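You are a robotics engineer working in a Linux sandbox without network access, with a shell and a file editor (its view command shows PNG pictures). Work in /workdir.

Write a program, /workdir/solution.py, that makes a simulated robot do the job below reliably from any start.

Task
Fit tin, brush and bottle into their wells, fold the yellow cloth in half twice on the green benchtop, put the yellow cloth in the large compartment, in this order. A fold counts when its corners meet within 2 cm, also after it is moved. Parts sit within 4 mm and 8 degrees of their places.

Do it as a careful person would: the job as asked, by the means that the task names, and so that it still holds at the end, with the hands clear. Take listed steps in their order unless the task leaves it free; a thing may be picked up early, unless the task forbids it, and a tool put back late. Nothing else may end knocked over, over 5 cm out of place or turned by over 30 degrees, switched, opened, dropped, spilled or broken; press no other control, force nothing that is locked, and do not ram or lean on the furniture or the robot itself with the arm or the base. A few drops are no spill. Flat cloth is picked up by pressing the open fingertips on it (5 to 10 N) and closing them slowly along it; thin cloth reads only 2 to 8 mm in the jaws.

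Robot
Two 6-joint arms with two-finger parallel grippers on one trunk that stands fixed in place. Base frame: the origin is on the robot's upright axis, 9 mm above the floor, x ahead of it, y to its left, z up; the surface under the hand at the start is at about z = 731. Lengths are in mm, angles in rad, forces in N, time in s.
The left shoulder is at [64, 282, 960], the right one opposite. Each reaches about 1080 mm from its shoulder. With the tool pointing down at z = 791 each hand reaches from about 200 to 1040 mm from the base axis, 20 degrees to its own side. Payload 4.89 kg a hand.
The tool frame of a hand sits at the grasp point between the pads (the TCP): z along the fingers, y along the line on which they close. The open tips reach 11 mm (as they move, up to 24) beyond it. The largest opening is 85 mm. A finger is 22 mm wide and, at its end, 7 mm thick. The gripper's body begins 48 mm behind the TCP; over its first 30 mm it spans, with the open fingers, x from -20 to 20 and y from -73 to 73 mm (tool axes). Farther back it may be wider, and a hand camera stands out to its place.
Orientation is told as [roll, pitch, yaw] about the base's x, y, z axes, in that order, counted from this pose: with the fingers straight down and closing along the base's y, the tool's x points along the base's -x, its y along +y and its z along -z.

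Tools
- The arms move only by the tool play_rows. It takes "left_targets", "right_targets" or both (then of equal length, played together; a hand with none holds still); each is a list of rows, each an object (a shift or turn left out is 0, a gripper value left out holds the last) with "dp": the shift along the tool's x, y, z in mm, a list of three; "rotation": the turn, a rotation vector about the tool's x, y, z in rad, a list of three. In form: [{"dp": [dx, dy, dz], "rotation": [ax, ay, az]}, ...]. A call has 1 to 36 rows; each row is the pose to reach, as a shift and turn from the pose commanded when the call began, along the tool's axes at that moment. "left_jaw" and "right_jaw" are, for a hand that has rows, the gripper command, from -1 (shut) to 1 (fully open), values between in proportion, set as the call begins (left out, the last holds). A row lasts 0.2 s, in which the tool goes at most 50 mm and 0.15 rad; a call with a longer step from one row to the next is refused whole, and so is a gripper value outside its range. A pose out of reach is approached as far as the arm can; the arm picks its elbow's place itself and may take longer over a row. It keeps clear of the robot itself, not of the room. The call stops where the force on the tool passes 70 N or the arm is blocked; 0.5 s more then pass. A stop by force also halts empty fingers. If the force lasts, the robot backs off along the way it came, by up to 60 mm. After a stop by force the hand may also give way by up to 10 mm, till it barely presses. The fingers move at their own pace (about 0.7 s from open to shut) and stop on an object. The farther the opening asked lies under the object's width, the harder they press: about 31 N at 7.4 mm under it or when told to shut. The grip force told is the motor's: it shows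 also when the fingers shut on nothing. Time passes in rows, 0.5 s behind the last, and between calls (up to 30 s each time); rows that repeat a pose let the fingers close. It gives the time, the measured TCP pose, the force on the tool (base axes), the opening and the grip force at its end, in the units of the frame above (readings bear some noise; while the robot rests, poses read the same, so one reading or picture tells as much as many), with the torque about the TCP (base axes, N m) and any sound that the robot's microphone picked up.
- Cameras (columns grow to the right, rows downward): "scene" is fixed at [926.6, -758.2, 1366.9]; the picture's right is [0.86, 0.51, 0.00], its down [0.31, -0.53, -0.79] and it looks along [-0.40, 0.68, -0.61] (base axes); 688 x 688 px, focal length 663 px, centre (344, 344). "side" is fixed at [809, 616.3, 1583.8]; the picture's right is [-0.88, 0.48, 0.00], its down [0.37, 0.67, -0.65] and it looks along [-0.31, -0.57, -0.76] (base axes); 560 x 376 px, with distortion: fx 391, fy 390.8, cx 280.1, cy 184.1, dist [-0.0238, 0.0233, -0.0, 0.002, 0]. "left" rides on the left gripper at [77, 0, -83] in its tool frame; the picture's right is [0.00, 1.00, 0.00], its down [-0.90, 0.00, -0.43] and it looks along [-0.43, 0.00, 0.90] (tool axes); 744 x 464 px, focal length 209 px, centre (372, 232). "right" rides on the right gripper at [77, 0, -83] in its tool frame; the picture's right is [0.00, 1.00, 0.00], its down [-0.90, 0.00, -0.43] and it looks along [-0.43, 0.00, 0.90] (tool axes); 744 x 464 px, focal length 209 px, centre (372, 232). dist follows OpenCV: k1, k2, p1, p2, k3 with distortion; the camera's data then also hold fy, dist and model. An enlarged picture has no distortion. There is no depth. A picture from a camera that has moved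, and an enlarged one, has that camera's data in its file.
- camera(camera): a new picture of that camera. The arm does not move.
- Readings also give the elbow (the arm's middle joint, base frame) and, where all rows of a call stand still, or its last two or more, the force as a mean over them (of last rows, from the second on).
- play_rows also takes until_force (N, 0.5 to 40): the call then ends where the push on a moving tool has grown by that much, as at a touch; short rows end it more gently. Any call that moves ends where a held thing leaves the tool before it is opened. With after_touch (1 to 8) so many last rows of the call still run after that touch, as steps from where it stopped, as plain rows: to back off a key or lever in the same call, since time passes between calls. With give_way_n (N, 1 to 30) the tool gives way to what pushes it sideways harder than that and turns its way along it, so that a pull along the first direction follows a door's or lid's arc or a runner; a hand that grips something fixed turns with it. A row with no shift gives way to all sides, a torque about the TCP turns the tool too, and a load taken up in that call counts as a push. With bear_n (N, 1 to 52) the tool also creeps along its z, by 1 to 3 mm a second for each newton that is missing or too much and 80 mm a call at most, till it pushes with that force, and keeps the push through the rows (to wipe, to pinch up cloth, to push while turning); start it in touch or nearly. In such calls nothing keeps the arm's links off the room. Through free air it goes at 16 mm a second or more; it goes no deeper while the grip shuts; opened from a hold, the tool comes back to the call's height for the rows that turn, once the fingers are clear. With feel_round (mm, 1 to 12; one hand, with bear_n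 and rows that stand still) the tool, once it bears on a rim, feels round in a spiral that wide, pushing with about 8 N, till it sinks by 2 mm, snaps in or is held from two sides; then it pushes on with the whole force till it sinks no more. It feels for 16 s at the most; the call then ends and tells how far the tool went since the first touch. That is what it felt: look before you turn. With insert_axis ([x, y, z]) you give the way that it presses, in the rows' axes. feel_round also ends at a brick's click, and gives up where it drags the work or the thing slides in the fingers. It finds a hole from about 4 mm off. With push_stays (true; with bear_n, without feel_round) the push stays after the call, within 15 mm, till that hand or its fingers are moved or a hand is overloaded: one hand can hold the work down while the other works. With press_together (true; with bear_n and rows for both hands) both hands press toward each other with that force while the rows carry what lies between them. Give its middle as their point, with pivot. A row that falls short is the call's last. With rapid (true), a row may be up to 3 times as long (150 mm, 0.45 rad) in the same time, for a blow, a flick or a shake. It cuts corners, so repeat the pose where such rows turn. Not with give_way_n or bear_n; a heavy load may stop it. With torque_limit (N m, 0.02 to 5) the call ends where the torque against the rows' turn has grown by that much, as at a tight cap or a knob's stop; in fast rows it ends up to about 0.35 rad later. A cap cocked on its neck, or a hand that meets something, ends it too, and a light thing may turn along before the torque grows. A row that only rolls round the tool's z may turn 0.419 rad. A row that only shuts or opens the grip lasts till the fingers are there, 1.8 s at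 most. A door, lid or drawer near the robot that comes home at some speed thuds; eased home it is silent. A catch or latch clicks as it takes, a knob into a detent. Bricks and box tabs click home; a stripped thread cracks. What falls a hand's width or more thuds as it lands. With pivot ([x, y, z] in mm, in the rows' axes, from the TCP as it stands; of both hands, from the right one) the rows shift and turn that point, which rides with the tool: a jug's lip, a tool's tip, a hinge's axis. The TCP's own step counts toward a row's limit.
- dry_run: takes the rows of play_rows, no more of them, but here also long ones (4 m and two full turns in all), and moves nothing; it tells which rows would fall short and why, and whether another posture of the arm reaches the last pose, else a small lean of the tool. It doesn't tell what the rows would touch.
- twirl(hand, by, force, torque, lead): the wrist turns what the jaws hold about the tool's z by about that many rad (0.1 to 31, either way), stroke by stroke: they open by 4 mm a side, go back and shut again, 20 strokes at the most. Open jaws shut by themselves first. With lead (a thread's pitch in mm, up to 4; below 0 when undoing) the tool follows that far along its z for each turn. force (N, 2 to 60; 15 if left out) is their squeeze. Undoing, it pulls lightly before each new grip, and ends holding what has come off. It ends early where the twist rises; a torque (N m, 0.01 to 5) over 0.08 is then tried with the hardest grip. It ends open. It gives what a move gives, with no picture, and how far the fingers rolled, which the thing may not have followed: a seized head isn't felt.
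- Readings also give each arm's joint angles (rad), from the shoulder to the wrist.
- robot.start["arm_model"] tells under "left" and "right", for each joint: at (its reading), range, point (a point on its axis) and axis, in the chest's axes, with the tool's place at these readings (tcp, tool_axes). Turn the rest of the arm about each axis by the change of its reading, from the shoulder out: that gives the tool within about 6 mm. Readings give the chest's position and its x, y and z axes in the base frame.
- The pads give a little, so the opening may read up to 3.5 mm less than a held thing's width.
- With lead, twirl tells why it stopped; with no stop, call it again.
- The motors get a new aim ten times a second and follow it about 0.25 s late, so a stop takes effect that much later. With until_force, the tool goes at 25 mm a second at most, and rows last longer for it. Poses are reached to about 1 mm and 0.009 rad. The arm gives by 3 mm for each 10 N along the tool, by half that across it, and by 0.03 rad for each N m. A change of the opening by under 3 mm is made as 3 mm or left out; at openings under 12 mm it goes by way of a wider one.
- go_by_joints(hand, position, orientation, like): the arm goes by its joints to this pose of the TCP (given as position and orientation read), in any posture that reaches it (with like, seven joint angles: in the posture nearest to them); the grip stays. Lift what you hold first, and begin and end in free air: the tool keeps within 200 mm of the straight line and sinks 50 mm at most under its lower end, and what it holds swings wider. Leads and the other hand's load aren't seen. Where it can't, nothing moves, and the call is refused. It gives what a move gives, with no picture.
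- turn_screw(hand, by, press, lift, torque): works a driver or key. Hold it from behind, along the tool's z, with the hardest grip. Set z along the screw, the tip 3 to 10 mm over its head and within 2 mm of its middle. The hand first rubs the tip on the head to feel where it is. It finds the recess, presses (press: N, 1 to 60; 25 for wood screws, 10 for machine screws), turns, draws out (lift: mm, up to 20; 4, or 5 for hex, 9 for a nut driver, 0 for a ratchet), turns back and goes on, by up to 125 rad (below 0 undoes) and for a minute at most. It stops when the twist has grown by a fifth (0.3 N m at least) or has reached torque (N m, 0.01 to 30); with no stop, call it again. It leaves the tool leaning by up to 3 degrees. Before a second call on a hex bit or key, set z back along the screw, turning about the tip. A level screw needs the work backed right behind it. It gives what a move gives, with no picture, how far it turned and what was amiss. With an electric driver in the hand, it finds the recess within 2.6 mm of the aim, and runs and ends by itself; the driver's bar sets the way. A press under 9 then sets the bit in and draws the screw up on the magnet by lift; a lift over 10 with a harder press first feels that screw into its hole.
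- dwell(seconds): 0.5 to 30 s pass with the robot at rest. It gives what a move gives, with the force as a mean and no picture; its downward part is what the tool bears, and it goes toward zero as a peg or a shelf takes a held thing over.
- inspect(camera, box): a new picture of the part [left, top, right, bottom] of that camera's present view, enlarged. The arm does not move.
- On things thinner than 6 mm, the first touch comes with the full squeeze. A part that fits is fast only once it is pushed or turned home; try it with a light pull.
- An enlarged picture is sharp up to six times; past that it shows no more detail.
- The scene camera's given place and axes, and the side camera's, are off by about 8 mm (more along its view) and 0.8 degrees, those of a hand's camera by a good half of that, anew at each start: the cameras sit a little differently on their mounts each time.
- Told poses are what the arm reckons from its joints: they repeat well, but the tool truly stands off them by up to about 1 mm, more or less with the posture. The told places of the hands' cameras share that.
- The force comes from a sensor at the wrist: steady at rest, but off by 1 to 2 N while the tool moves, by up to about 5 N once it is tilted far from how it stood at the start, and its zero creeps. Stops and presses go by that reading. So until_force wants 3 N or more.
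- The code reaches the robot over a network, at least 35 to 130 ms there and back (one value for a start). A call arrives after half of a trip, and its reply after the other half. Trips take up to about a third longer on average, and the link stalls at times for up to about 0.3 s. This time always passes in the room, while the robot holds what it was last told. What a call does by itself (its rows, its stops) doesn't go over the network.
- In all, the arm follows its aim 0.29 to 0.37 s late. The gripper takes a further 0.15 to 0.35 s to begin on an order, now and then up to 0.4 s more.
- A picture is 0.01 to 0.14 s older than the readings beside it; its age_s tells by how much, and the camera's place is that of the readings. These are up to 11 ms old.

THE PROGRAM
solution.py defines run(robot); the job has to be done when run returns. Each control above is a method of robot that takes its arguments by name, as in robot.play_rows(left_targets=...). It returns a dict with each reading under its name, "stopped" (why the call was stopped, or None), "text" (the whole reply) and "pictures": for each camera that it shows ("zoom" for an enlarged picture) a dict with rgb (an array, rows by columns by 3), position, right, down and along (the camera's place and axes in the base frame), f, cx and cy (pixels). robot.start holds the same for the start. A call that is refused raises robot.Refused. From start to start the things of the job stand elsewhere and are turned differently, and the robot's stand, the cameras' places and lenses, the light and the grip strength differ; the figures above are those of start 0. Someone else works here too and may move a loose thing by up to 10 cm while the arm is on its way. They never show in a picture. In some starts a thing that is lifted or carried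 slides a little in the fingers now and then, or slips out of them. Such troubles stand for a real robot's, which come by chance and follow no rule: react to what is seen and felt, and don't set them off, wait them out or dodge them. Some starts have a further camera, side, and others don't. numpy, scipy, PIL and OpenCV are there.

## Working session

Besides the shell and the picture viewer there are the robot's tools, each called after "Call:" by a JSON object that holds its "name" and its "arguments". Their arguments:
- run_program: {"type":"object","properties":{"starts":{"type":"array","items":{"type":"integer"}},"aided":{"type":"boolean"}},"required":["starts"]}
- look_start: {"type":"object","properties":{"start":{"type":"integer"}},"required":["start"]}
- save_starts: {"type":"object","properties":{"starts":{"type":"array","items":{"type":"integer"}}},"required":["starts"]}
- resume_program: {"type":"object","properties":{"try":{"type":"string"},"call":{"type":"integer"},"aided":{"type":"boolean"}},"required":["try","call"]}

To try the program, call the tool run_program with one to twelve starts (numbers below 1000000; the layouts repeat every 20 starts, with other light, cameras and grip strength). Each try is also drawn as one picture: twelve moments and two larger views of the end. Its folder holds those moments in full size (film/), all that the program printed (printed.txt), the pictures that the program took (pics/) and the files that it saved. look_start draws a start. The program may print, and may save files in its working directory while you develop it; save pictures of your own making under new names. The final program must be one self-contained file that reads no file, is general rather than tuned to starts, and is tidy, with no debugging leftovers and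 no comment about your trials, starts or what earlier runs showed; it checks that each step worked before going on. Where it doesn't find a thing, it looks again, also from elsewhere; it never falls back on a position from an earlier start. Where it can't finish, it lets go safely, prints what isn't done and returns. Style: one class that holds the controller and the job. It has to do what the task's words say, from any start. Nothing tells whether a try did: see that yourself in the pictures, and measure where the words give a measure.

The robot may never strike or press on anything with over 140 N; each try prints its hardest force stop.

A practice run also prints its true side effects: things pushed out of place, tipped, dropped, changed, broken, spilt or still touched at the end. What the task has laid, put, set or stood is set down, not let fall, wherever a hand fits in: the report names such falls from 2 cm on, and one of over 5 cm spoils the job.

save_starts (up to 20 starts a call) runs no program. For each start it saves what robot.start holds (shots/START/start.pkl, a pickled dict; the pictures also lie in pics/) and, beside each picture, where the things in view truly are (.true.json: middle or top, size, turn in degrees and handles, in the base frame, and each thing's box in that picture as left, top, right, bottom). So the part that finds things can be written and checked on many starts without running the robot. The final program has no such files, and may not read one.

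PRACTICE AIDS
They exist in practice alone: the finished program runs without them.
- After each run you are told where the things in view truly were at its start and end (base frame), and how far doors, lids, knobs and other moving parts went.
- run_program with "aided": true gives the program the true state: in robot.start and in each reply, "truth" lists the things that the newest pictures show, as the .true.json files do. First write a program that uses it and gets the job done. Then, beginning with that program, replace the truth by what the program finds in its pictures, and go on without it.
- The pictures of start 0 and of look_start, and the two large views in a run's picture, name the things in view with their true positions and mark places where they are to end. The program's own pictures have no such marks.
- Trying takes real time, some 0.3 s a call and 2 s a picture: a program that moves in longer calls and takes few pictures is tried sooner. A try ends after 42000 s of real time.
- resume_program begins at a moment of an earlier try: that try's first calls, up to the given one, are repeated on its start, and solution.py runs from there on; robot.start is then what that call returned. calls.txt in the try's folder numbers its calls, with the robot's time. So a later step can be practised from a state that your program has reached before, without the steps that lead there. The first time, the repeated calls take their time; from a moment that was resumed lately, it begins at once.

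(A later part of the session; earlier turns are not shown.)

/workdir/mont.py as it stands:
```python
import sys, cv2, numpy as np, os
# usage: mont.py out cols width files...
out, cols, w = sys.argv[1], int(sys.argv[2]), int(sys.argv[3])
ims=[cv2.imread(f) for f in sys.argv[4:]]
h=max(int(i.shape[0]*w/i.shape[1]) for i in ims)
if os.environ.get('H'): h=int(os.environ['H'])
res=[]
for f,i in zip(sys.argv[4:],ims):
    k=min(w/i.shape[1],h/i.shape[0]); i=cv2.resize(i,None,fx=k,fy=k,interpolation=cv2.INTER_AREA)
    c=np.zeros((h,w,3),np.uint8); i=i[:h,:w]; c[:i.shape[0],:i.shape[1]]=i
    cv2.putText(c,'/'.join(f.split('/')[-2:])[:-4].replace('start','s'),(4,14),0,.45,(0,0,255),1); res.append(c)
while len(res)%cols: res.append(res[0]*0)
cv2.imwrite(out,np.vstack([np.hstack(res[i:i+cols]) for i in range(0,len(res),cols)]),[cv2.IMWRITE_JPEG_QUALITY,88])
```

Call:
{"name": "run_program", "arguments": {"starts": [0,1,2,3,4,5,6,7,8,9,10,13], "aided": true}}

```text
start 0: the program ran to its end; ended at 1195 s after 482 calls; force stops 0; side effects: none; picture: runs/085_start0/film.png
truly, at the start (base frame, mm): red balm tin middle [557.0, 405.0, 743.0], turned 30.0 degrees; boot brush middle [581.0, 296.0, 745.0], turned 75.0 degrees; small oil bottle middle [532.0, 163.0, 764.0], turned -27.0 degrees; yellow cloth middle [764.0, 230.0, 752.0], its own corners [[713.0, 371.0, 736.0], [737.0, 219.0, 731.0], [889.0, 146.0, 731.0], [675.0, 188.0, 731.0]], 28% lying open; green benchtop top [816.0, -4.0, 731.0], turned -86.0 degrees; large compartment top [644.0, -351.0, 735.0], turned -86.0 degrees; black care box middle [684.0, -348.0, 746.0], turned -86.0 degrees
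truly, at the end (base frame, mm): red balm tin middle [557.0, 405.0, 743.0], turned 30.0 degrees; boot brush middle [478.0, 545.0, 745.0], turned 35.0 degrees; small oil bottle middle [577.0, 550.0, 764.0], turned 18.0 degrees; yellow cloth middle [642.0, -359.0, 740.0], its own corners [[562.0, -289.0, 740.0], [562.0, -289.0, 743.0], [565.0, -287.0, 744.0], [563.0, -298.0, 748.0]], 25% lying open; green benchtop top [816.0, -4.0, 731.0], turned -86.0 degrees; large compartment top [644.0, -351.0, 735.0], turned -86.0 degrees; black care box middle [684.0, -348.0, 746.0], turned -86.0 degrees

start 1: the program ran to its end; ended at 1627 s after 614 calls; force stops 0; side effects: none; picture: runs/085_start1/film.png
truly, at the start (base frame, mm): red balm tin middle [582.0, 324.0, 751.0], turned -137.0 degrees; boot brush middle [585.0, -10.0, 752.0], turned 22.0 degrees; small oil bottle middle [558.0, 186.0, 771.0], turned -73.0 degrees; yellow cloth middle [741.0, 256.0, 756.0], its own corners [[762.0, 378.0, 739.0], [712.0, 272.0, 739.0], [797.0, 130.0, 739.0], [654.0, 283.0, 739.0]], 29% lying open; green benchtop top [836.0, -50.0, 738.0], turned -84.0 degrees; large compartment top [674.0, -402.0, 742.0], turned -84.0 degrees; black care box middle [714.0, -398.0, 753.0], turned -84.0 degrees
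truly, at the end (base frame, mm): red balm tin middle [479.0, 485.0, 751.0], turned -112.0 degrees; boot brush middle [578.0, 495.0, 752.0], turned 22.0 degrees; small oil bottle middle [677.0, 507.0, 771.0], turned -42.0 degrees; yellow cloth middle [672.0, -402.0, 747.0], its own corners [[596.0, -333.0, 747.0], [598.0, -327.0, 746.0], [594.0, -332.0, 753.0], [592.0, -331.0, 743.0]], 26% lying open; green benchtop top [836.0, -50.0, 738.0], turned -84.0 degrees; large compartment top [675.0, -402.0, 742.0], turned -84.0 degrees; black care box middle [714.0, -398.0, 753.0], turned -84.0 degrees

start 2: the program ran to its end; ended at 1218 s after 435 calls; force stops 0; side effects: none; picture: runs/085_start2/film.png
truly, at the start (base frame, mm): red balm tin middle [628.0, 229.0, 752.0], turned -89.0 degrees; boot brush middle [532.0, -122.0, 753.0], turned -160.0 degrees; small oil bottle middle [511.0, -32.0, 772.0], turned 55.0 degrees; yellow cloth middle [776.0, -64.0, 760.0], its own corners [[734.0, 43.0, 740.0], [759.0, -67.0, 740.0], [892.0, -172.0, 740.0], [702.0, -55.0, 742.0]], 27% lying open; green benchtop top [758.0, -275.0, 739.0], turned -103.0 degrees; large compartment top [494.0, -558.0, 743.0], turned -103.0 degrees; black care box middle [533.0, -567.0, 754.0], turned -103.0 degrees
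truly, at the end (base frame, mm): red balm tin middle [593.0, 348.0, 752.0], turned -75.0 degrees; boot brush middle [691.0, 325.0, 753.0], turned -176.0 degrees; small oil bottle middle [786.0, 306.0, 772.0], turned 88.0 degrees; yellow cloth middle [663.0, 6.0, 742.0], its own corners [[780.0, -131.0, 766.0], [820.0, 96.0, 757.0], [549.0, 186.0, 747.0], [486.0, -58.0, 743.0]], 86% lying open; green benchtop top [758.0, -275.0, 739.0], turned -103.0 degrees; large compartment top [494.0, -558.0, 743.0], turned -103.0 degrees

start 3: the program ran to its end; ended at 590 s after 224 calls; force stops 0; side effects: care cloth is still touched; picture: runs/085_start3/film.png
truly, at the start (base frame, mm): red balm tin middle [546.0, 24.0, 762.0], turned 173.0 degrees; boot brush middle [417.0, 266.0, 764.0], turned 143.0 degrees; small oil bottle middle [392.0, 361.0, 783.0], turned -53.0 degrees; yellow cloth middle [626.0, 223.0, 769.0], its own corners [[606.0, 377.0, 754.0], [635.0, 222.0, 751.0], [730.0, 125.0, 751.0], [541.0, 222.0, 753.0]], 29% lying open; green benchtop top [684.0, -5.0, 750.0], turned -85.0 degrees; large compartment top [521.0, -357.0, 754.0], turned -85.0 degrees; black care box middle [561.0, -353.0, 765.0], turned -85.0 degrees
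truly, at the end (base frame, mm): red balm tin middle [336.0, 536.0, 762.0], turned -105.0 degrees; boot brush middle [436.0, 547.0, 764.0], turned -142.0 degrees; small oil bottle middle [365.0, 391.0, 783.0], turned -32.0 degrees; yellow cloth middle [796.0, -198.0, 1019.0], its own corners [[804.0, -148.0, 921.0], [739.0, -116.0, 1166.0], [797.0, -161.0, 936.0], [820.0, -255.0, 837.0]], 17% lying open; green benchtop top [684.0, -5.0, 750.0], turned -85.0 degrees; large compartment top [521.0, -357.0, 754.0], turned -85.0 degrees
RuntimeError: the cloth could not be seen whole

start 4: the program ran to its end; ended at 1248 s after 487 calls; force stops 0; side effects: none; picture: runs/085_start4/film.png
truly, at the start (base frame, mm): red balm tin middle [556.0, 440.0, 747.0], turned -161.0 degrees; boot brush middle [556.0, 287.0, 749.0], turned -55.0 degrees; small oil bottle middle [489.0, 173.0, 768.0], turned 25.0 degrees; yellow cloth middle [721.0, 323.0, 760.0], its own corners [[708.0, 441.0, 735.0], [710.0, 316.0, 735.0], [813.0, 251.0, 739.0], [683.0, 329.0, 739.0]], 18% lying open; green benchtop top [815.0, 97.0, 735.0], turned -83.0 degrees; large compartment top [663.0, -260.0, 739.0], turned -83.0 degrees; black care box middle [703.0, -255.0, 750.0], turned -83.0 degrees
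truly, at the end (base frame, mm): red balm tin middle [448.0, 625.0, 747.0], turned -133.0 degrees; boot brush middle [548.0, 639.0, 749.0], turned 39.0 degrees; small oil bottle middle [646.0, 651.0, 768.0], turned 75.0 degrees; yellow cloth middle [662.0, -270.0, 744.0], its own corners [[574.0, -199.0, 745.0], [666.0, -277.0, 743.0], [584.0, -205.0, 755.0], [571.0, -205.0, 739.0]], 25% lying open; green benchtop top [815.0, 97.0, 735.0], turned -83.0 degrees; large compartment top [663.0, -260.0, 739.0], turned -83.0 degrees; black care box middle [703.0, -255.0, 750.0], turned -83.0 degrees

start 5: the program ran to its end; ended at 1344 s after 555 calls; force stops 0; side effects: none; picture: runs/085_start5/film.png
truly, at the start (base frame, mm): red balm tin middle [408.0, 463.0, 745.0], turned -81.0 degrees; boot brush middle [518.0, 261.0, 746.0], turned 65.0 degrees; small oil bottle middle [447.0, 398.0, 765.0], turned -127.0 degrees; yellow cloth middle [660.0, 397.0, 750.0], its own corners [[655.0, 551.0, 733.0], [651.0, 394.0, 733.0], [760.0, 289.0, 733.0], [572.0, 398.0, 737.0]], 31% lying open; green benchtop top [769.0, 147.0, 732.0], turned -78.0 degrees; large compartment top [650.0, -222.0, 736.0], turned -78.0 degrees; black care box middle [689.0, -214.0, 747.0], turned -78.0 degrees
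truly, at the end (base frame, mm): red balm tin middle [358.0, 640.0, 745.0], turned -113.0 degrees; boot brush middle [455.0, 662.0, 746.0], turned 48.0 degrees; small oil bottle middle [553.0, 683.0, 765.0], turned -102.0 degrees; yellow cloth middle [647.0, -224.0, 741.0], its own corners [[564.0, -166.0, 753.0], [556.0, -168.0, 737.0], [556.0, -167.0, 745.0], [565.0, -162.0, 749.0]], 25% lying open; green benchtop top [769.0, 147.0, 732.0], turned -78.0 degrees; large compartment top [650.0, -222.0, 736.0], turned -78.0 degrees; black care box middle [689.0, -214.0, 747.0], turned -78.0 degrees

start 6: the program ran to its end; ended at 1307 s after 551 calls; force stops 0; side effects: none; picture: runs/085_start6/film.png
truly, at the start (base frame, mm): red balm tin middle [578.0, 584.0, 743.0], turned 2.0 degrees; boot brush middle [542.0, 415.0, 745.0], turned -42.0 degrees; small oil bottle middle [530.0, 292.0, 764.0], turned -160.0 degrees; yellow cloth middle [712.0, 398.0, 749.0], its own corners [[642.0, 492.0, 732.0], [693.0, 392.0, 732.0], [860.0, 345.0, 732.0], [628.0, 363.0, 732.0]], 30% lying open; green benchtop top [827.0, 205.0, 731.0], turned -77.0 degrees; large compartment top [712.0, -166.0, 735.0], turned -77.0 degrees; black care box middle [751.0, -157.0, 746.0], turned -77.0 degrees
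truly, at the end (base frame, mm): red balm tin middle [620.0, 629.0, 743.0], turned 2.0 degrees; boot brush middle [407.0, 692.0, 745.0], turned 58.0 degrees; small oil bottle middle [507.0, 718.0, 746.0], turned -40.0 degrees; yellow cloth middle [684.0, 200.0, 732.0], its own corners [[850.0, 61.0, 738.0], [548.0, 38.0, 751.0], [521.0, 339.0, 739.0], [820.0, 368.0, 747.0]], 98% lying open; green benchtop top [827.0, 205.0, 731.0], turned -77.0 degrees; large compartment top [712.0, -166.0, 735.0], turned -77.0 degrees; black care box middle [751.0, -157.0, 746.0], turned -77.0 degrees

start 7: the program ran to its end; ended at 1284 s after 507 calls; force stops 0; side effects: none; picture: runs/085_start7/film.png
truly, at the start (base frame, mm): red balm tin middle [418.0, 394.0, 745.0], turned -27.0 degrees; boot brush middle [400.0, 174.0, 746.0], turned -174.0 degrees; small oil bottle middle [362.0, 95.0, 765.0], turned -62.0 degrees; yellow cloth middle [579.0, 266.0, 754.0], its own corners [[534.0, 379.0, 734.0], [537.0, 259.0, 733.0], [706.0, 198.0, 733.0], [491.0, 245.0, 734.0]], 28% lying open; green benchtop top [666.0, 54.0, 732.0], turned -81.0 degrees; large compartment top [526.0, -307.0, 736.0], turned -81.0 degrees; black care box middle [565.0, -301.0, 747.0], turned -81.0 degrees
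truly, at the end (base frame, mm): red balm tin middle [281.0, 570.0, 745.0], turned 20.0 degrees; boot brush middle [379.0, 585.0, 746.0], turned -131.0 degrees; small oil bottle middle [478.0, 601.0, 765.0], turned 9.0 degrees; yellow cloth middle [521.0, -319.0, 744.0], its own corners [[431.0, -266.0, 746.0], [432.0, -286.0, 747.0], [425.0, -262.0, 737.0], [427.0, -267.0, 739.0]], 24% lying open; green benchtop top [666.0, 54.0, 732.0], turned -81.0 degrees; large compartment top [526.0, -307.0, 736.0], turned -81.0 degrees; black care box middle [565.0, -301.0, 747.0], turned -81.0 degrees

start 8: the program ran to its end; ended at 1718 s after 666 calls; force stops 0; side effects: none; picture: runs/085_start8/film.png
truly, at the start (base frame, mm): red balm tin middle [549.0, 269.0, 748.0], turned 10.0 degrees; boot brush middle [524.0, 158.0, 750.0], turned -5.0 degrees; small oil bottle middle [576.0, -37.0, 769.0], turned -52.0 degrees; yellow cloth middle [734.0, 53.0, 755.0], its own corners [[790.0, 193.0, 737.0], [728.0, 49.0, 737.0], [802.0, -89.0, 737.0], [638.0, 93.0, 737.0]], 32% lying open; green benchtop top [739.0, -168.0, 736.0], turned -102.0 degrees; large compartment top [479.0, -455.0, 740.0], turned -102.0 degrees; black care box middle [518.0, -463.0, 751.0], turned -102.0 degrees
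truly, at the end (base frame, mm): red balm tin middle [563.0, 451.0, 748.0], turned 29.0 degrees; boot brush middle [662.0, 431.0, 750.0], turned 15.0 degrees; small oil bottle middle [761.0, 412.0, 769.0], turned -11.0 degrees; yellow cloth middle [474.0, -466.0, 746.0], its own corners [[409.0, -388.0, 745.0], [437.0, -410.0, 745.0], [411.0, -381.0, 750.0], [402.0, -390.0, 741.0]], 25% lying open; green benchtop top [739.0, -168.0, 736.0], turned -102.0 degrees; large compartment top [479.0, -455.0, 740.0], turned -102.0 degrees; black care box middle [518.0, -463.0, 751.0], turned -102.0 degrees

start 9: the program ran to its end; ended at 1060 s after 389 calls; force stops 0; side effects: none; picture: runs/085_start9/film.png
truly, at the start (base frame, mm): red balm tin middle [491.0, 303.0, 749.0], turned -18.0 degrees; boot brush middle [509.0, 181.0, 751.0], turned -135.0 degrees; small oil bottle middle [426.0, -58.0, 770.0], turned -17.0 degrees; yellow cloth middle [691.0, 160.0, 757.0], its own corners [[706.0, 282.0, 738.0], [652.0, 162.0, 743.0], [747.0, 19.0, 738.0], [602.0, 196.0, 738.0]], 30% lying open; green benchtop top [727.0, -160.0, 737.0], turned -96.0 degrees; large compartment top [501.0, -475.0, 741.0], turned -96.0 degrees; black care box middle [541.0, -478.0, 752.0], turned -96.0 degrees
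truly, at the end (base frame, mm): red balm tin middle [488.0, 437.0, 749.0], turned 0.0 degrees; boot brush middle [589.0, 428.0, 751.0], turned -164.0 degrees; small oil bottle middle [687.0, 417.0, 770.0], turned 38.0 degrees; yellow cloth middle [499.0, -482.0, 747.0], its own corners [[422.0, -400.0, 744.0], [427.0, -405.0, 752.0], [432.0, -402.0, 751.0], [432.0, -421.0, 758.0]], 25% lying open; green benchtop top [727.0, -160.0, 737.0], turned -96.0 degrees; large compartment top [501.0, -475.0, 741.0], turned -95.0 degrees; black care box middle [541.0, -479.0, 752.0], turned -95.0 degrees

start 10: the program ran to its end; ended at 1598 s after 617 calls; force stops 0; side effects: none; picture: runs/085_start10/film.png
truly, at the start (base frame, mm): red balm tin middle [568.0, 313.0, 757.0], turned -148.0 degrees; boot brush middle [477.0, 149.0, 758.0], turned -110.0 degrees; small oil bottle middle [481.0, -32.0, 777.0], turned -100.0 degrees; yellow cloth middle [687.0, 252.0, 764.0], its own corners [[662.0, 369.0, 745.0], [666.0, 253.0, 745.0], [794.0, 147.0, 745.0], [589.0, 246.0, 745.0]], 29% lying open; green benchtop top [741.0, -72.0, 744.0], turned -92.0 degrees; large compartment top [536.0, -401.0, 748.0], turned -92.0 degrees; black care box middle [576.0, -402.0, 759.0], turned -92.0 degrees
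truly, at the end (base frame, mm): red balm tin middle [460.0, 506.0, 757.0], turned -86.0 degrees; boot brush middle [559.0, 502.0, 758.0], turned -158.0 degrees; small oil bottle middle [658.0, 503.0, 777.0], turned -43.0 degrees; yellow cloth middle [618.0, -33.0, 747.0], its own corners [[751.0, -199.0, 745.0], [534.0, -173.0, 752.0], [529.0, 136.0, 758.0], [764.0, 101.0, 745.0]], 82% lying open; green benchtop top [741.0, -72.0, 744.0], turned -92.0 degrees; large compartment top [537.0, -401.0, 748.0], turned -92.0 degrees; black care box middle [577.0, -402.0, 759.0], turned -92.0 degrees

start 13: the program ran to its end; ended at 1193 s after 462 calls; force stops 0; side effects: care bottle on the floor; picture: runs/085_start13/film.png
truly, at the start (base frame, mm): red balm tin middle [787.0, 209.0, 742.0], turned 52.0 degrees; boot brush middle [692.0, 174.0, 744.0], turned 65.0 degrees; small oil bottle middle [543.0, -6.0, 763.0], turned -143.0 degrees; yellow cloth middle [833.0, 38.0, 753.0], its own corners [[860.0, 160.0, 731.0], [820.0, 35.0, 731.0], [858.0, -128.0, 731.0], [802.0, 70.0, 739.0]], 23% lying open; green benchtop top [806.0, -258.0, 730.0], turned -104.0 degrees; large compartment top [535.0, -534.0, 734.0], turned -104.0 degrees; black care box middle [573.0, -544.0, 745.0], turned -104.0 degrees
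truly, at the end (base frame, mm): red balm tin middle [652.0, 368.0, 742.0], turned 67.0 degrees; boot brush middle [740.0, 348.0, 744.0], turned 5.0 degrees; small oil bottle middle [832.0, 1026.0, 5.0], turned 177.0 degrees; yellow cloth middle [533.0, -542.0, 739.0], its own corners [[478.0, -450.0, 735.0], [479.0, -450.0, 741.0], [480.0, -450.0, 742.0], [479.0, -460.0, 752.0]], 25% lying open; green benchtop top [806.0, -258.0, 730.0], turned -104.0 degrees; large compartment top [535.0, -534.0, 734.0], turned -104.0 degrees; black care box middle [574.0, -544.0, 745.0], turned -104.0 degrees
```

```bash
cd /workdir; python3 a12.py 085; grep -h "TEXT\|STOP" runs/085_*/log.txt | cut -c1-130 | sed 's/[0-9]\+/N/g' | sort | uniq -c | sort -rn | head
```

```text
0 S10 F1 -2,-1,9 -2,4,1 z0,0 v220 [2.9,2.9](40-21)(1-1-22) v234 | F2 26/30 z0 -1,0,9 6,-4,12 -16,-19,18 v250 <1> v264 | B 32/36 z4 -1,-2,13 4,-7,18 -23,-23,21 v280
0 S8 F1 -7,-4,19 0,-4,16 z5,0 v421 [2.3,2.3](30-10)(150-18) v435 | F2 10/11 z4 3,2,6 5,4,9 -4,7,11 v451 <2> v465 | B 11/12 z9 0,0,12 2,-3,13 -9,0,17 v481
1 S7 F1 5,3,10 3,4,1 z7,1 v179 [2.5,2.5](121-21)(15-1-11) v193 | F2 7/11 z4 3,4,6 7,2,10 1,6,14 v209 <2> v223 | B 5/9 z9 2,0,11 4,0,15 -1,3,18 v235
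1 S5 F1 -2,3,6 4,3,2 z5,1 v332 [2.5,2.8](80-24)(15-1-18) v346 | F2 9/12 z4 -1,3,5 4,4,11 2,9,12 v362 <1> v376 | B 5/8 z9 -1,-2,10 3,-1,17 -1,3,17 v392
1 S8 F1 11,12,18 1,2,9 z1,1 v553 [2.8,2.5](11-7)(13-1-15) v567 | F2 24/26 z1 14,14,5 22,10,3 19,15,11 v583 <2> v597 | B 7/10 z5 -2,-4,9 4,-6,8 -1,-2,15 v613
10 S6 F1 -9,-2,4 -1,2,14 z1,10 v140 [2.7,2.7](310)(00-20) v154 | F2 14/15 z1 -8,0,3 5,-7,8 -2,-3,9 v170 <1> v184 | B 14/15 z5 -6,-3,7 7,-9,14 -7,-6,17 v202
10 S4 F1 2,1,8 3,1,12 z1,1 v290 [2.7,2.3](-31-11)(110-17) v304 | F2 6/15 z1 2,1,4 4,-3,5 2,3,16 v320 <2> v334 | B 8/14 z5 1,-2,8 0,-8,10 -3,-3,19 v350
10 (S16)
13 S5 F1 -4,3,4 -1,-2,14 z1,7 v128 [2.3,2.3](-60-31)(-20-26) v142 | F2 23/23 z1 -4,4,2 18,-3,1 2,5,4 v158 <2> v172 | B 22/22 z5 -6,1,7 14,-9,5 -2,-4,8 v188
13 S3 F1 -2,1,2 0,4,2 z2,2 v278 [3.1,2.7](22-5-28)(25-16-3) LOST
13 S6 F1 -3,-2,19 8,0,16 z1,1 v401 [2.7,2.7](21-5)(14-1-23) v415 | F2 9/19 z1 4,4,4 8,6,5 1,5,20 v431 <1> v445 | B 10/19 z5 0,-1,11 0,-2,12 -9,-3,22 v461
2 S4 F1 15,13,5 6,-3,21 z1,6 v103 [1.6,2.6](-131920)(7-1-9) v117 | F2 169/169 v133 <1> v147 | B 171/172 v163
2 (S16)
3 S4 F1 -3,-1,14 -5,4,1 z1,1 v116 [2.8,2.4](70-22)(5-1-21) v130 | F2 10/17 z1 -2,2,7 5,0,8 -5,-2,18 v146 <2> v160 | B 7/19 z5 -1,-1,11 2,-1,13 -5,0,24 v178
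3 CRASH
4 S9 F1 13,16,19 8,-9,24 z0,0 v198 [2.0,2.5](-26524)(50-13) v212 | F2 126/126 v228 <0> v242 | B 127/127 v250
4 S8 F1 3,4,8 14,-6,28 z7,0 v426 [2.0,2.5](-25128)(30-16) v440 | F2 132/132 v456 <1> v470 | B 120/120 v486
5 S8 F1 2,5,9 1,0,6 z6,1 v239 [2.4,2.4](110-10)(100-19) v253 | F2 9/20 z1 2,6,3 -5,8,6 -5,9,19 v269 <1> v282 | B 13/20 z6 -1,1,8 -4,-2,12 -13,-5,21 v298
5 S8 F1 16,15,8 4,2,2 z1,1 v495 [2.4,2.4](00-28)(1-1-26) v509 | F2 25/29 z1 16,17,7 23,10,12 19,16,17 v525 <2> v538 | B 10/17 z5 1,0,13 4,-10,17 0,-8,21 v554
6 S6 F1 6,2,7 2,1,1 z1,1 v145 [2.4,2.7](11-18)(8-1-20) v159 | F2 12/15 z1 4,1,2 10,-8,9 7,1,15 v175 <2> v188 | B 12/16 z5 2,-2,10 7,-11,15 3,-4,21 v204
6 (S16)
7 S5 F1 -9,-3,11 -2,5,5 z4,1 v121 [2.9,2.9](90-14)(80-19) v135 | F2 5/11 z2 -5,1,2 -2,2,8 -3,3,13 v151 <1> v165 | B 7/12 z6 -4,1,7 -1,0,12 -8,1,16 v183
7 S5 F1 -3,-1,9 -2,-19,12 z8,1 v287 [2.0,2.0](-2111-20)(120-9) v301 | F2 133/133 v317 <2> v331 | B 112/112 v349
7 S4 F1 -4,-1,10 -1,-3,22 z3,3 v448 [2.3,2.3](-11-15)(13-1-16) v462 | F2 14/17 z1 -3,1,2 1,1,3 -13,7,11 v478 <0> v492 | B 24/26 z5 -5,0,7 -6,-5,14 -25,0,15 v506
8 S4 F1 3,2,11 6,3,17 z1,1 v129 [2.4,2.9](-3144)(130-11) v143 | F2 9/10 z1 3,2,3 1,-7,4 3,0,11 v159 <2> v173 | B 12/15 z6 1,-4,9 0,-13,10 -4,-9,19 v191
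8 S8 F1 -3,-3,18 0,3,15 z1,1 v356 [2.4,2.4](120-10)(10-1-17) v370 | F2 19/24 z1 1,1,4 2,0,5 -11,-15,17 v386 <0> v400 | B 31/36 z5 -4,-1,13 -1,-9,12 -18,-26,22 v414
8 S10 F1 14,21,13 11,-7,21 z1,1 v607 [2.9,2.4](-14110)(160-21) v621 | F2 41/41 z1 19,16,2 -1,-13,7 26,19,6 v637 <1> v651 | B 40/40 z5 3,-7,9 -16,-37,9 10,-8,14 v665
9 S6 F1 -9,-4,15 2,0,16 z1,1 v147 [3.1,2.5](511)(9-1-21) v161 | F2 16/19 z1 -5,1,6 -16,-5,4 -1,2,14 v177 <0> v191 | B 21/21 z5 -9,1,11 -21,-4,8 -13,-3,20 v205
9 S6 F1 -5,-6,15 -5,0,6 z4,1 v326 [2.5,2.5](51-17)(4-1-17) v340 | F2 11/17 z3 -4,-2,10 -2,-5,10 -10,-4,17 v356 <1> v370 | B 23/27 z7 -5,-5,15 -2,-10,14 -21,-11,21 v388
      6    STOP N stopped in row N (right hand): the held thing left the tool; the commanded pose is now the measured one
      4    TEXT N ['right hand(row N: joint N at its end (N is at the shoulder); short by N.N mm and N.N']
      4    STOP N stopped in row N (left hand): the held thing left the tool; the commanded pose is now the measured one
      2    TEXT N ["left hand (row N: the arm would meet the robot's body; short by N.N mm and N.N rad)"]
      1    TEXT N ['heard: thud, thud']
```

```bash
cd /workdir && H=180 python3 mont.py view/m.jpg 6 270 $(for x in 2:0 4:0 4:1 7:1 8:2 9:0 8:0 10:0 0:0 8:1 13:1 13:0; do s=${x%:*}; c=${x#*:}; for k in once tip twice; do f=runs/085_start$s/$k$c.png; [ -f $f ] && echo $f || echo runs/085_start$s/tip$c.png; done; done)
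```

```text
(no output)
```

View /workdir/view/m.jpg

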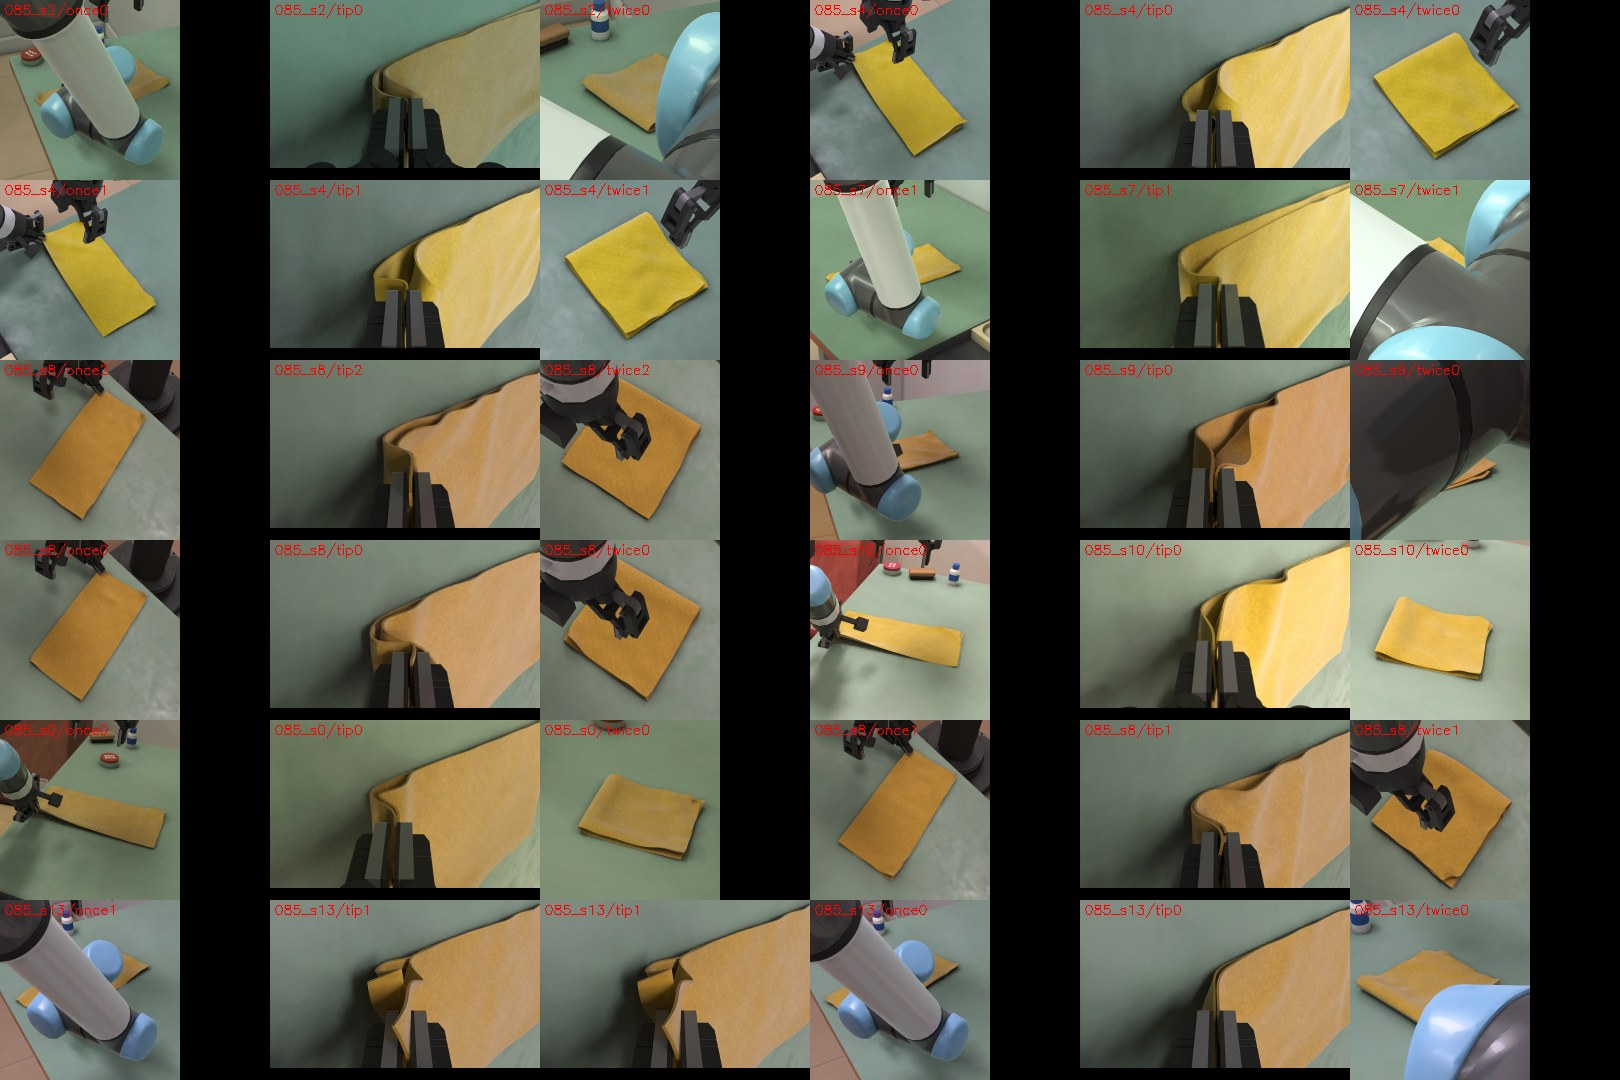

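```bash
cd /workdir && for s in 0 8 13 9 7; do echo == $s; grep -h "^REL.*xy" runs/085_start$s/log.txt | sed 's/base.*//;s/REL //' | grep -v "^stowed" | head -10; done; grep -B3 -A2 "TEXT" runs/085_start*/log.txt | grep -v "SEE" | cut -c1-170 | head -50
```

```text
== 0
down (0 0 0) (-1 -2 8) (-9 -5 33) (-7 -7 37) xy 10 3d 38 
fold2 (0 0 0) (0 1 7) (6 -4 17) (-10 -13 29) xy 18 3d 33 
patted (0 0 0) (-1 0 9) (6 -4 12) (-16 -19 18) xy 26 3d 30 
down (0 0 4) (-1 -2 12) (3 -8 20) (-21 -23 22) xy 31 3d 36 
patted (0 0 4) (-1 -2 13) (4 -7 18) (-23 -23 21) xy 32 3d 36 
down (0 0 5) (-5 -5 19) (-19 -2 25) (-14 10 33) xy 19 3d 32 
fold2 (0 0 5) (2 1 10) (4 3 12) (-4 8 15) xy 10 3d 13 
patted (0 0 4) (3 2 6) (5 4 9) (-4 7 11) xy 10 3d 11 
down (0 0 8) (0 -1 13) (3 -3 14) (-6 -1 18) xy 9 3d 11 
patted (0 0 9) (0 0 12) (2 -3 13) (-9 0 17) xy 11 3d 12 
== 8
down (0 0 1) (3 2 10) (-8 -12 10) (-10 3 27) xy 18 3d 27 
fold2 (0 0 1) (3 2 3) (0 -10 5) (-1 -2 21) xy 12 3d 20 
patted (0 0 1) (3 2 3) (1 -7 4) (3 0 11) xy 9 3d 10 
down (0 0 6) (0 -5 10) (-2 -13 11) (-5 -10 20) xy 13 3d 18 
patted (0 0 6) (1 -4 9) (0 -13 10) (-4 -9 19) xy 12 3d 15 
down (0 0 1) (-3 -1 16) (-14 2 24) (-9 0 32) xy 14 3d 32 
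fold2 (0 0 1) (1 2 6) (1 0 8) (-4 -8 25) xy 11 3d 25 
patted (0 0 1) (1 1 4) (2 0 5) (-11 -15 17) xy 19 3d 24 
down (0 0 5) (-4 -2 14) (-1 -9 13) (-17 -26 23) xy 31 3d 35 
patted (0 0 5) (-4 -1 13) (-1 -9 12) (-18 -26 22) xy 31 3d 36 
== 13
down (0 0 1) (-3 4 3) (-15 -5 47) (-16 1 44) xy 16 3d 48 
fold2 (0 0 1) (-3 4 2) (18 -4 1) (4 5 4) xy 22 3d 22 
patted (0 0 1) (-4 4 2) (18 -3 1) (2 5 4) xy 23 3d 23 
down (0 0 5) (-6 1 8) (14 -11 5) (0 -3 10) xy 22 3d 22 
patted (0 0 5) (-6 1 7) (14 -9 5) (-2 -4 8) xy 22 3d 22 
down (0 0 1) (-2 2 2) (-31 29 66) (-58 31 49) xy 65 3d 81 
down (0 0 1) (-3 -1 19) (-18 -3 21) (-13 7 38) xy 18 3d 39 
fold2 (0 0 1) (5 4 4) (8 6 5) (2 4 20) xy 9 3d 19 
patted (0 0 1) (4 4 4) (8 6 5) (1 5 20) xy 9 3d 19 
down (0 0 5) (-1 -1 13) (1 -3 14) (-9 -4 24) xy 10 3d 21 
== 9
down (0 0 1) (-8 -1 13) (-23 -2 15) (-8 1 35) xy 23 3d 34 
fold2 (0 0 1) (-8 -1 12) (-14 -6 5) (-4 -3 27) xy 14 3d 26 
patted (0 0 1) (-5 1 6) (-16 -5 4) (-1 2 14) xy 16 3d 19 
down (0 0 5) (-10 0 15) (-21 -4 9) (-15 -3 24) xy 21 3d 24 
patted (0 0 5) (-9 1 11) (-21 -4 8) (-13 -3 20) xy 21 3d 21 
down (0 0 4) (-6 -4 14) (-12 -5 29) (-11 -6 32) xy 12 3d 30 
fold2 (0 0 3) (-5 -2 13) (-2 -5 13) (-12 -5 21) xy 12 3d 21 
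patted (0 0 3) (-4 -2 10) (-2 -5 10) (-10 -4 17) xy 11 3d 17 
down (0 0 5) (-6 -5 16) (-3 -11 14) (-21 -11 21) xy 23 3d 28 
patted (0 0 7) (-5 -5 15) (-2 -10 14) (-21 -11 21) xy 23 3d 27 
== 7
down (0 0 4) (-7 -3 5) (-16 2 26) (-11 0 33) xy 16 3d 31 
fold2 (0 0 2) (-6 1 3) (-2 2 10) (-4 2 15) xy 6 3d 13 
patted (0 0 2) (-5 1 2) (-2 2 8) (-3 3 13) xy 5 3d 11 
down (0 0 6) (-4 0 8) (-1 -1 14) (-7 0 17) xy 7 3d 13 
patted (0 0 6) (-4 1 7) (-1 0 12) (-8 1 16) xy 7 3d 12 
down (0 0 8) (-3 1 9) (-124 -41 7) (-13 7 24) xy 130 3d 130 
fold2 (0 0 8) (-3 0 8) (-123 -46 7) (-3 3 14) xy 131 3d 131 
patted (0 0 6) (-5 0 6) (-126 -45 7) (-4 4 11) xy 133 3d 133 
down (0 0 12) (-1 -3 13) (-102 -45 12) (-10 -18 15) xy 111 3d 111 
patted (0 0 11) (-1 -2 12) (-102 -48 14) (-10 -19 14) xy 112 3d 112 
runs/085_start1/log.txt-  pinch ['l0:2', 'r2:93'] [1.6, 3.1]
runs/085_start1/log.txt-  lay_out False 341.0
runs/085_start1/log.txt:   TEXT 420 ['right hand(row 6: joint 3 at its end (1 is at the shoulder); short by 2.0 mm and 0.10']
runs/085_start1/log.txt-  trail
--
runs/085_start13/log.txt-   STOP 306 stopped in row 4 (left hand): the held thing left the tool; the commanded pose is now the measured one
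runs/085_start13/log.txt-  pinch ['l1:2', 'r0:68'] [2.0, 0.0]
runs/085_start13/log.txt:   TEXT 321 ['heard: thud, thud']
runs/085_start13/log.txt-  pinch ['l1:2', 'r0:61'] [2.0, 3.5]
runs/085_start13/log.txt-  lay_out True 310.0
--
runs/085_start4/log.txt-  pinch ['l0:34', 'r2:60'] [2.8, 3.2]
runs/085_start4/log.txt-  lay_out False 275.0
runs/085_start4/log.txt:   TEXT 84 ['right hand(row 5: joint 3 at its end (1 is at the shoulder); short by 1.0 mm and 0.08']
runs/085_start4/log.txt-  trail
--
runs/085_start4/log.txt-  pinch ['l0:2', 'r2:46'] [2.0, 2.8]
runs/085_start4/log.txt-  lay_out False 334.0
runs/085_start4/log.txt:   TEXT 278 ['right hand(row 5: joint 3 at its end (1 is at the shoulder); short by 1.0 mm and 0.10']
runs/085_start4/log.txt-  trail
--
runs/085_start6/log.txt-  pinch ['l3:4', 'r0:1'] [1.6, 1.1]
runs/085_start6/log.txt-   STOP 432 stopped in row 22 (right hand): the held thing left the tool; the commanded pose is now the measured one
runs/085_start6/log.txt-  lay_out False 312.0
runs/085_start6/log.txt:   TEXT 434 ['right hand(row 5: joint 3 at its end (1 is at the shoulder); short by 3.0 mm and 0.12']
runs/085_start6/log.txt-  trail
--
runs/085_start7/log.txt:   TEXT 22 ["left hand (row 12: the arm would meet the robot's body; short by 19.0 mm and 0.0 rad)"]
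runs/085_start7/log.txt:   TEXT 23 ["left hand (row 1: the arm would meet the robot's body; short by 7.0 mm and 0.0 rad)"]
runs/085_start7/log.txt-MARK parts call 39
runs/085_start7/log.txt-ridge [590.    70.     0.08] stage [655.    83.49   0.16]
```

```bash
cd /workdir && for s in 2 6 10 3; do echo == $s; tac runs/085_start$s/log.txt | sed '/^REOPEN/q' | tac | grep -v "^  File\|^    \|pinch" | sed 's/ [0-9]*s\]//;s/SEE //;s/quad //;s/\. / /g' | cut -c1-150 | paste -sd' ' | sed 's/ \[\([0-9]\{3\}\) (/\n\1 (/g' | head -12; done
```

```text
== 2
REOPEN
171 (-270 -262 10) (-140 -371 23) (-265 -272 12) (-276 -266 5) open 0.26 [156 151 174 163.] stray 7 [ 1 -2  4  7.]   trail
183 (-164 375 1) (-84 235 16) (-198 102 18) (-203 249 8) open 0.35 [118 211 170 356.] stray 44 [22  5  5 44.]   lay_out True 155.0
199 (-271 410 1) (-304 187 22) (-99 148 6) (-31 340 22) open 0.63 [289 180 286 253.] stray 51    lay_out True 261.0
215 (-315 391 15) (-40 357 1) (-32 75 1) (-298 109 3) open 0.88 [251 320 314 308.] stray 30 [ 4  8 23 15.]   lay_out True 243.0
231 (-104 371 11) (-19 153 1) (-309 133 1) (-286 377 1) open 0.79 [315 235 302 283.] stray 22 [13 22 14 10.]   lay_out True 251.0
247 (-12 95 7) (-289 109 1) (-305 398 1) (-53 391 8) open 0.9 [286 311 283 314.] stray 23 [21  9  2  8.]   lay_out True 268.0
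263 (-269 119 34) (-28 158 16) (-39 445 13) (-283 413 4) open 0.89 [281 314 279 315.] stray 22 [ 1 22  5  2.]   lay_out True 287.0
279 (-315 134 24) (-61 109 15) (-22 395 13) (-281 407 19) open 0.88 [272 315 282 315.] stray 22 [ 7 22  6  0.]   lay_out True 250.0
295 (-19 129 26) (-18 365 16) (-305 392 12) (-300 136 22) open 0.88 [304 284 315 275.] stray 23 [-4  2 23  4.]   lay_out True 269.0
311 (-288 111 28) (-62 120 16) (-22 408 10) (-284 408 17) open 0.88 [280 318 284 302.] stray 23 [ 0 23  7 -1.]   lay_out True 251.0
327 (-9 143 29) (-18 370 17) (-310 401 6) (-304 140 14) open 0.88 [311 284 314 281.] stray 23 [-3  2 23  3.]   lay_out True 275.0
== 6
REOPEN
209 (-262 -251 10) (-253 -247 15) (-260 -251 21) (-265 -253 5) open 0.26 [160 161 166 168.] stray 5 [1 0 5 5.]   trail
222 (-155 33 1) (-244 49 7) (-148 -156 31) (-221 -13 1) open 0.31 [ 86 342 176 201.] stray 30 [ 6 30 24 -2.]   lay_out True 219.0
240 (-34 192 1) (-317 144 12) (-256 -102 25) (-83 -109 3) open 0.69 [231 319 295 206.] stray 46 [-6 15 22 -7.]   lay_out True 273.0
259 (-306 181 10) (-15 149 13) (-51 -68 1) (-297 -116 14) open 0.88 [272 309 286 315.] stray 17 [13 17  7  4.]   lay_out True 258.0
279 (-311 -116 4) (-298 171 11) (-83 175 8) (-12 -73 15) open 0.85 [318 272 299 286.] stray 15 [ 3 12 15  5.]   lay_out True 284.0
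298 (-315 -119 1) (-15 -84 1) (-13 202 1) (-311 185 1) open 0.98 [315 313 311 314.] stray 19 [ 1 19  6 16.]   iron   iron   iron
337 (-324 -104 1) (-25 -73 1) (-26 222 1) (-328 205 1) open 0.99 [315 316 307 311.] stray 13 [ 3 13  3  6.]   iron
352 (-321 -107 1) (-23 -80 1) (-17 217 1) (-327 204 1) open 0.99 [316 316 313 311.] stray 12 [ 2 12  4  6.]
364 (-301 -121 1) (-20 -74 1) (-10 206 1) (-313 190 1) open 0.98 [309 313 311 315.] stray 24 [ 3 24  7  6.]   iron   iron
391 (-287 -132 1) (-2 -90 1) (14 192 1) (-294 180 1) open 0.98 [310 313 314 315.] stray 18 [ 3 18  7  7.]   iron
406 (-286 -133 1) (2 -96 1) (17 187 1) (-290 180 1) open 0.99 [316 314 314 313.] stray 19 [ 2 19  6  6.]   lay_out True 266.0
== 10
REOPEN
354 (-267 -264 19) (-270 -262 5) (-268 -261 8) (-262 -262 10) open 0.26 [157 163 164 165.] stray 4 [1 2 4 4.]   trail
365 (-112 -79 39) (-143 21 1) (-160 75 1) (-116 -86 24) open 0.26 [148 253  85 199.] stray 35 [21  8 15  6.]   lay_out True 300.0
381 (-246 -103 1) (-73 31 1) (-248 192 13) (-170 -19 1) open 0.52 [222 140 245 374.] stray 28 [28 11 20 27.]   lay_out True 264.0
397 (18 -101 1) (-223 -51 2) (-217 201 2) (-13 180 1) open 0.82 [264 306 267 312.] stray 20 [11  7 20  5.]   lay_out True 280.0
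413 (-6 -137 1) (-227 -95 11) (-210 201 7) (12 154 1) open 0.82 [257 308 266 314.] stray 14 [11  7 14 -1.]   lay_out True 279.0
429 (3 -127 1) (-218 -97 14) (-221 203 8) (11 171 1) open 0.82 [260 312 268 308.] stray 14 [13  8 14 -3.]   lay_out True 269.0
445 (-240 -103 15) (-29 -71 1) (-16 223 3) (-245 184 20) open 0.87 [273 314 280 314.] stray 17 [ 6 12  6 17.]   lay_out True 271.0
461 (2 -125 1) (-206 -77 6) (-213 209 2) (12 172 1) open 0.83 [265 313 262 315.] stray 15 [10  8 15  3.]   lay_out True 279.0
477 (5 -116 1) (-213 -92 11) (-227 214 2) (9 184 1) open 0.85 [268 316 270 310.] stray 16 [ 3  7 16 -4.]   lay_out True 275.0
493 (14 -126 1) (-203 -107 13) (-226 200 2) (13 176 1) open 0.85 [264 318 274 307.] stray 18 [ 1  8 18 -5.]   lay_out True 276.0
509 (18 -122 1) (-200 -107 8) (-231 202 2) (16 179 1) open 0.85 [265 319 273 306.] stray 17 [ 1  8 17 -5.]   lay_out True 270.0
== 3
REOPEN
186 (-270 -262 13) (-272 -269 24) (-271 -264 5) (-270 -265 11) open 0.26 [158 163 167 163.] stray 7 [1 0 7 3.]   trail [202 search(the cloth, fn) -> <(722, 2)>  [212 search(the cloth, fn) -> <(723, 2)>  [222 search(the cloth, fn) -> <(737, 2)>  Traceback (most recent call last): RuntimeError: the cloth could not be seen whole  END 590.0 real 1182.3119549751282 cpu 5.746240438
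```

```bash
cd /workdir && H=230 python3 mont.py view/m.jpg 5 320 runs/085_start2/v{231,247,263,279,295}.png runs/085_start10/v{397,413,445,461,509}.png runs/085_start6/v{298,337,352,364,406}.png runs/085_start3/v{186,19[0-9],20[0-9]}.png runs/085_start13/v3[1-2]?.png; grep -A14 "REOPEN" runs/085_start3/log.txt | cut -c1-150 | head -5; sed -n '187,197p' runs/085_start3/calls.txt
```

```text
REOPEN
SEE [186 490s] (-270 -262 13) (-272 -269 24) (-271 -264 5) (-270 -265 11) open 0.26 quad [158. 163. 167. 163.] stray 7 [1. 0. 7. 3.]
  pinch [None] [4.8]
  trail
[202 543s] search(the cloth, fn) -> <(722, 2)> 
187 494.3 s play_rows
188 496.2 s play_rows
189 498.1 s play_rows
190 502.3 s play_rows
191 510.2 s play_rows
192 515.4 s play_rows
193 517.5 s play_rows
194 519.5 s play_rows
195 523.6 s play_rows
196 528.4 s play_rows
197 528.5 s camera
```

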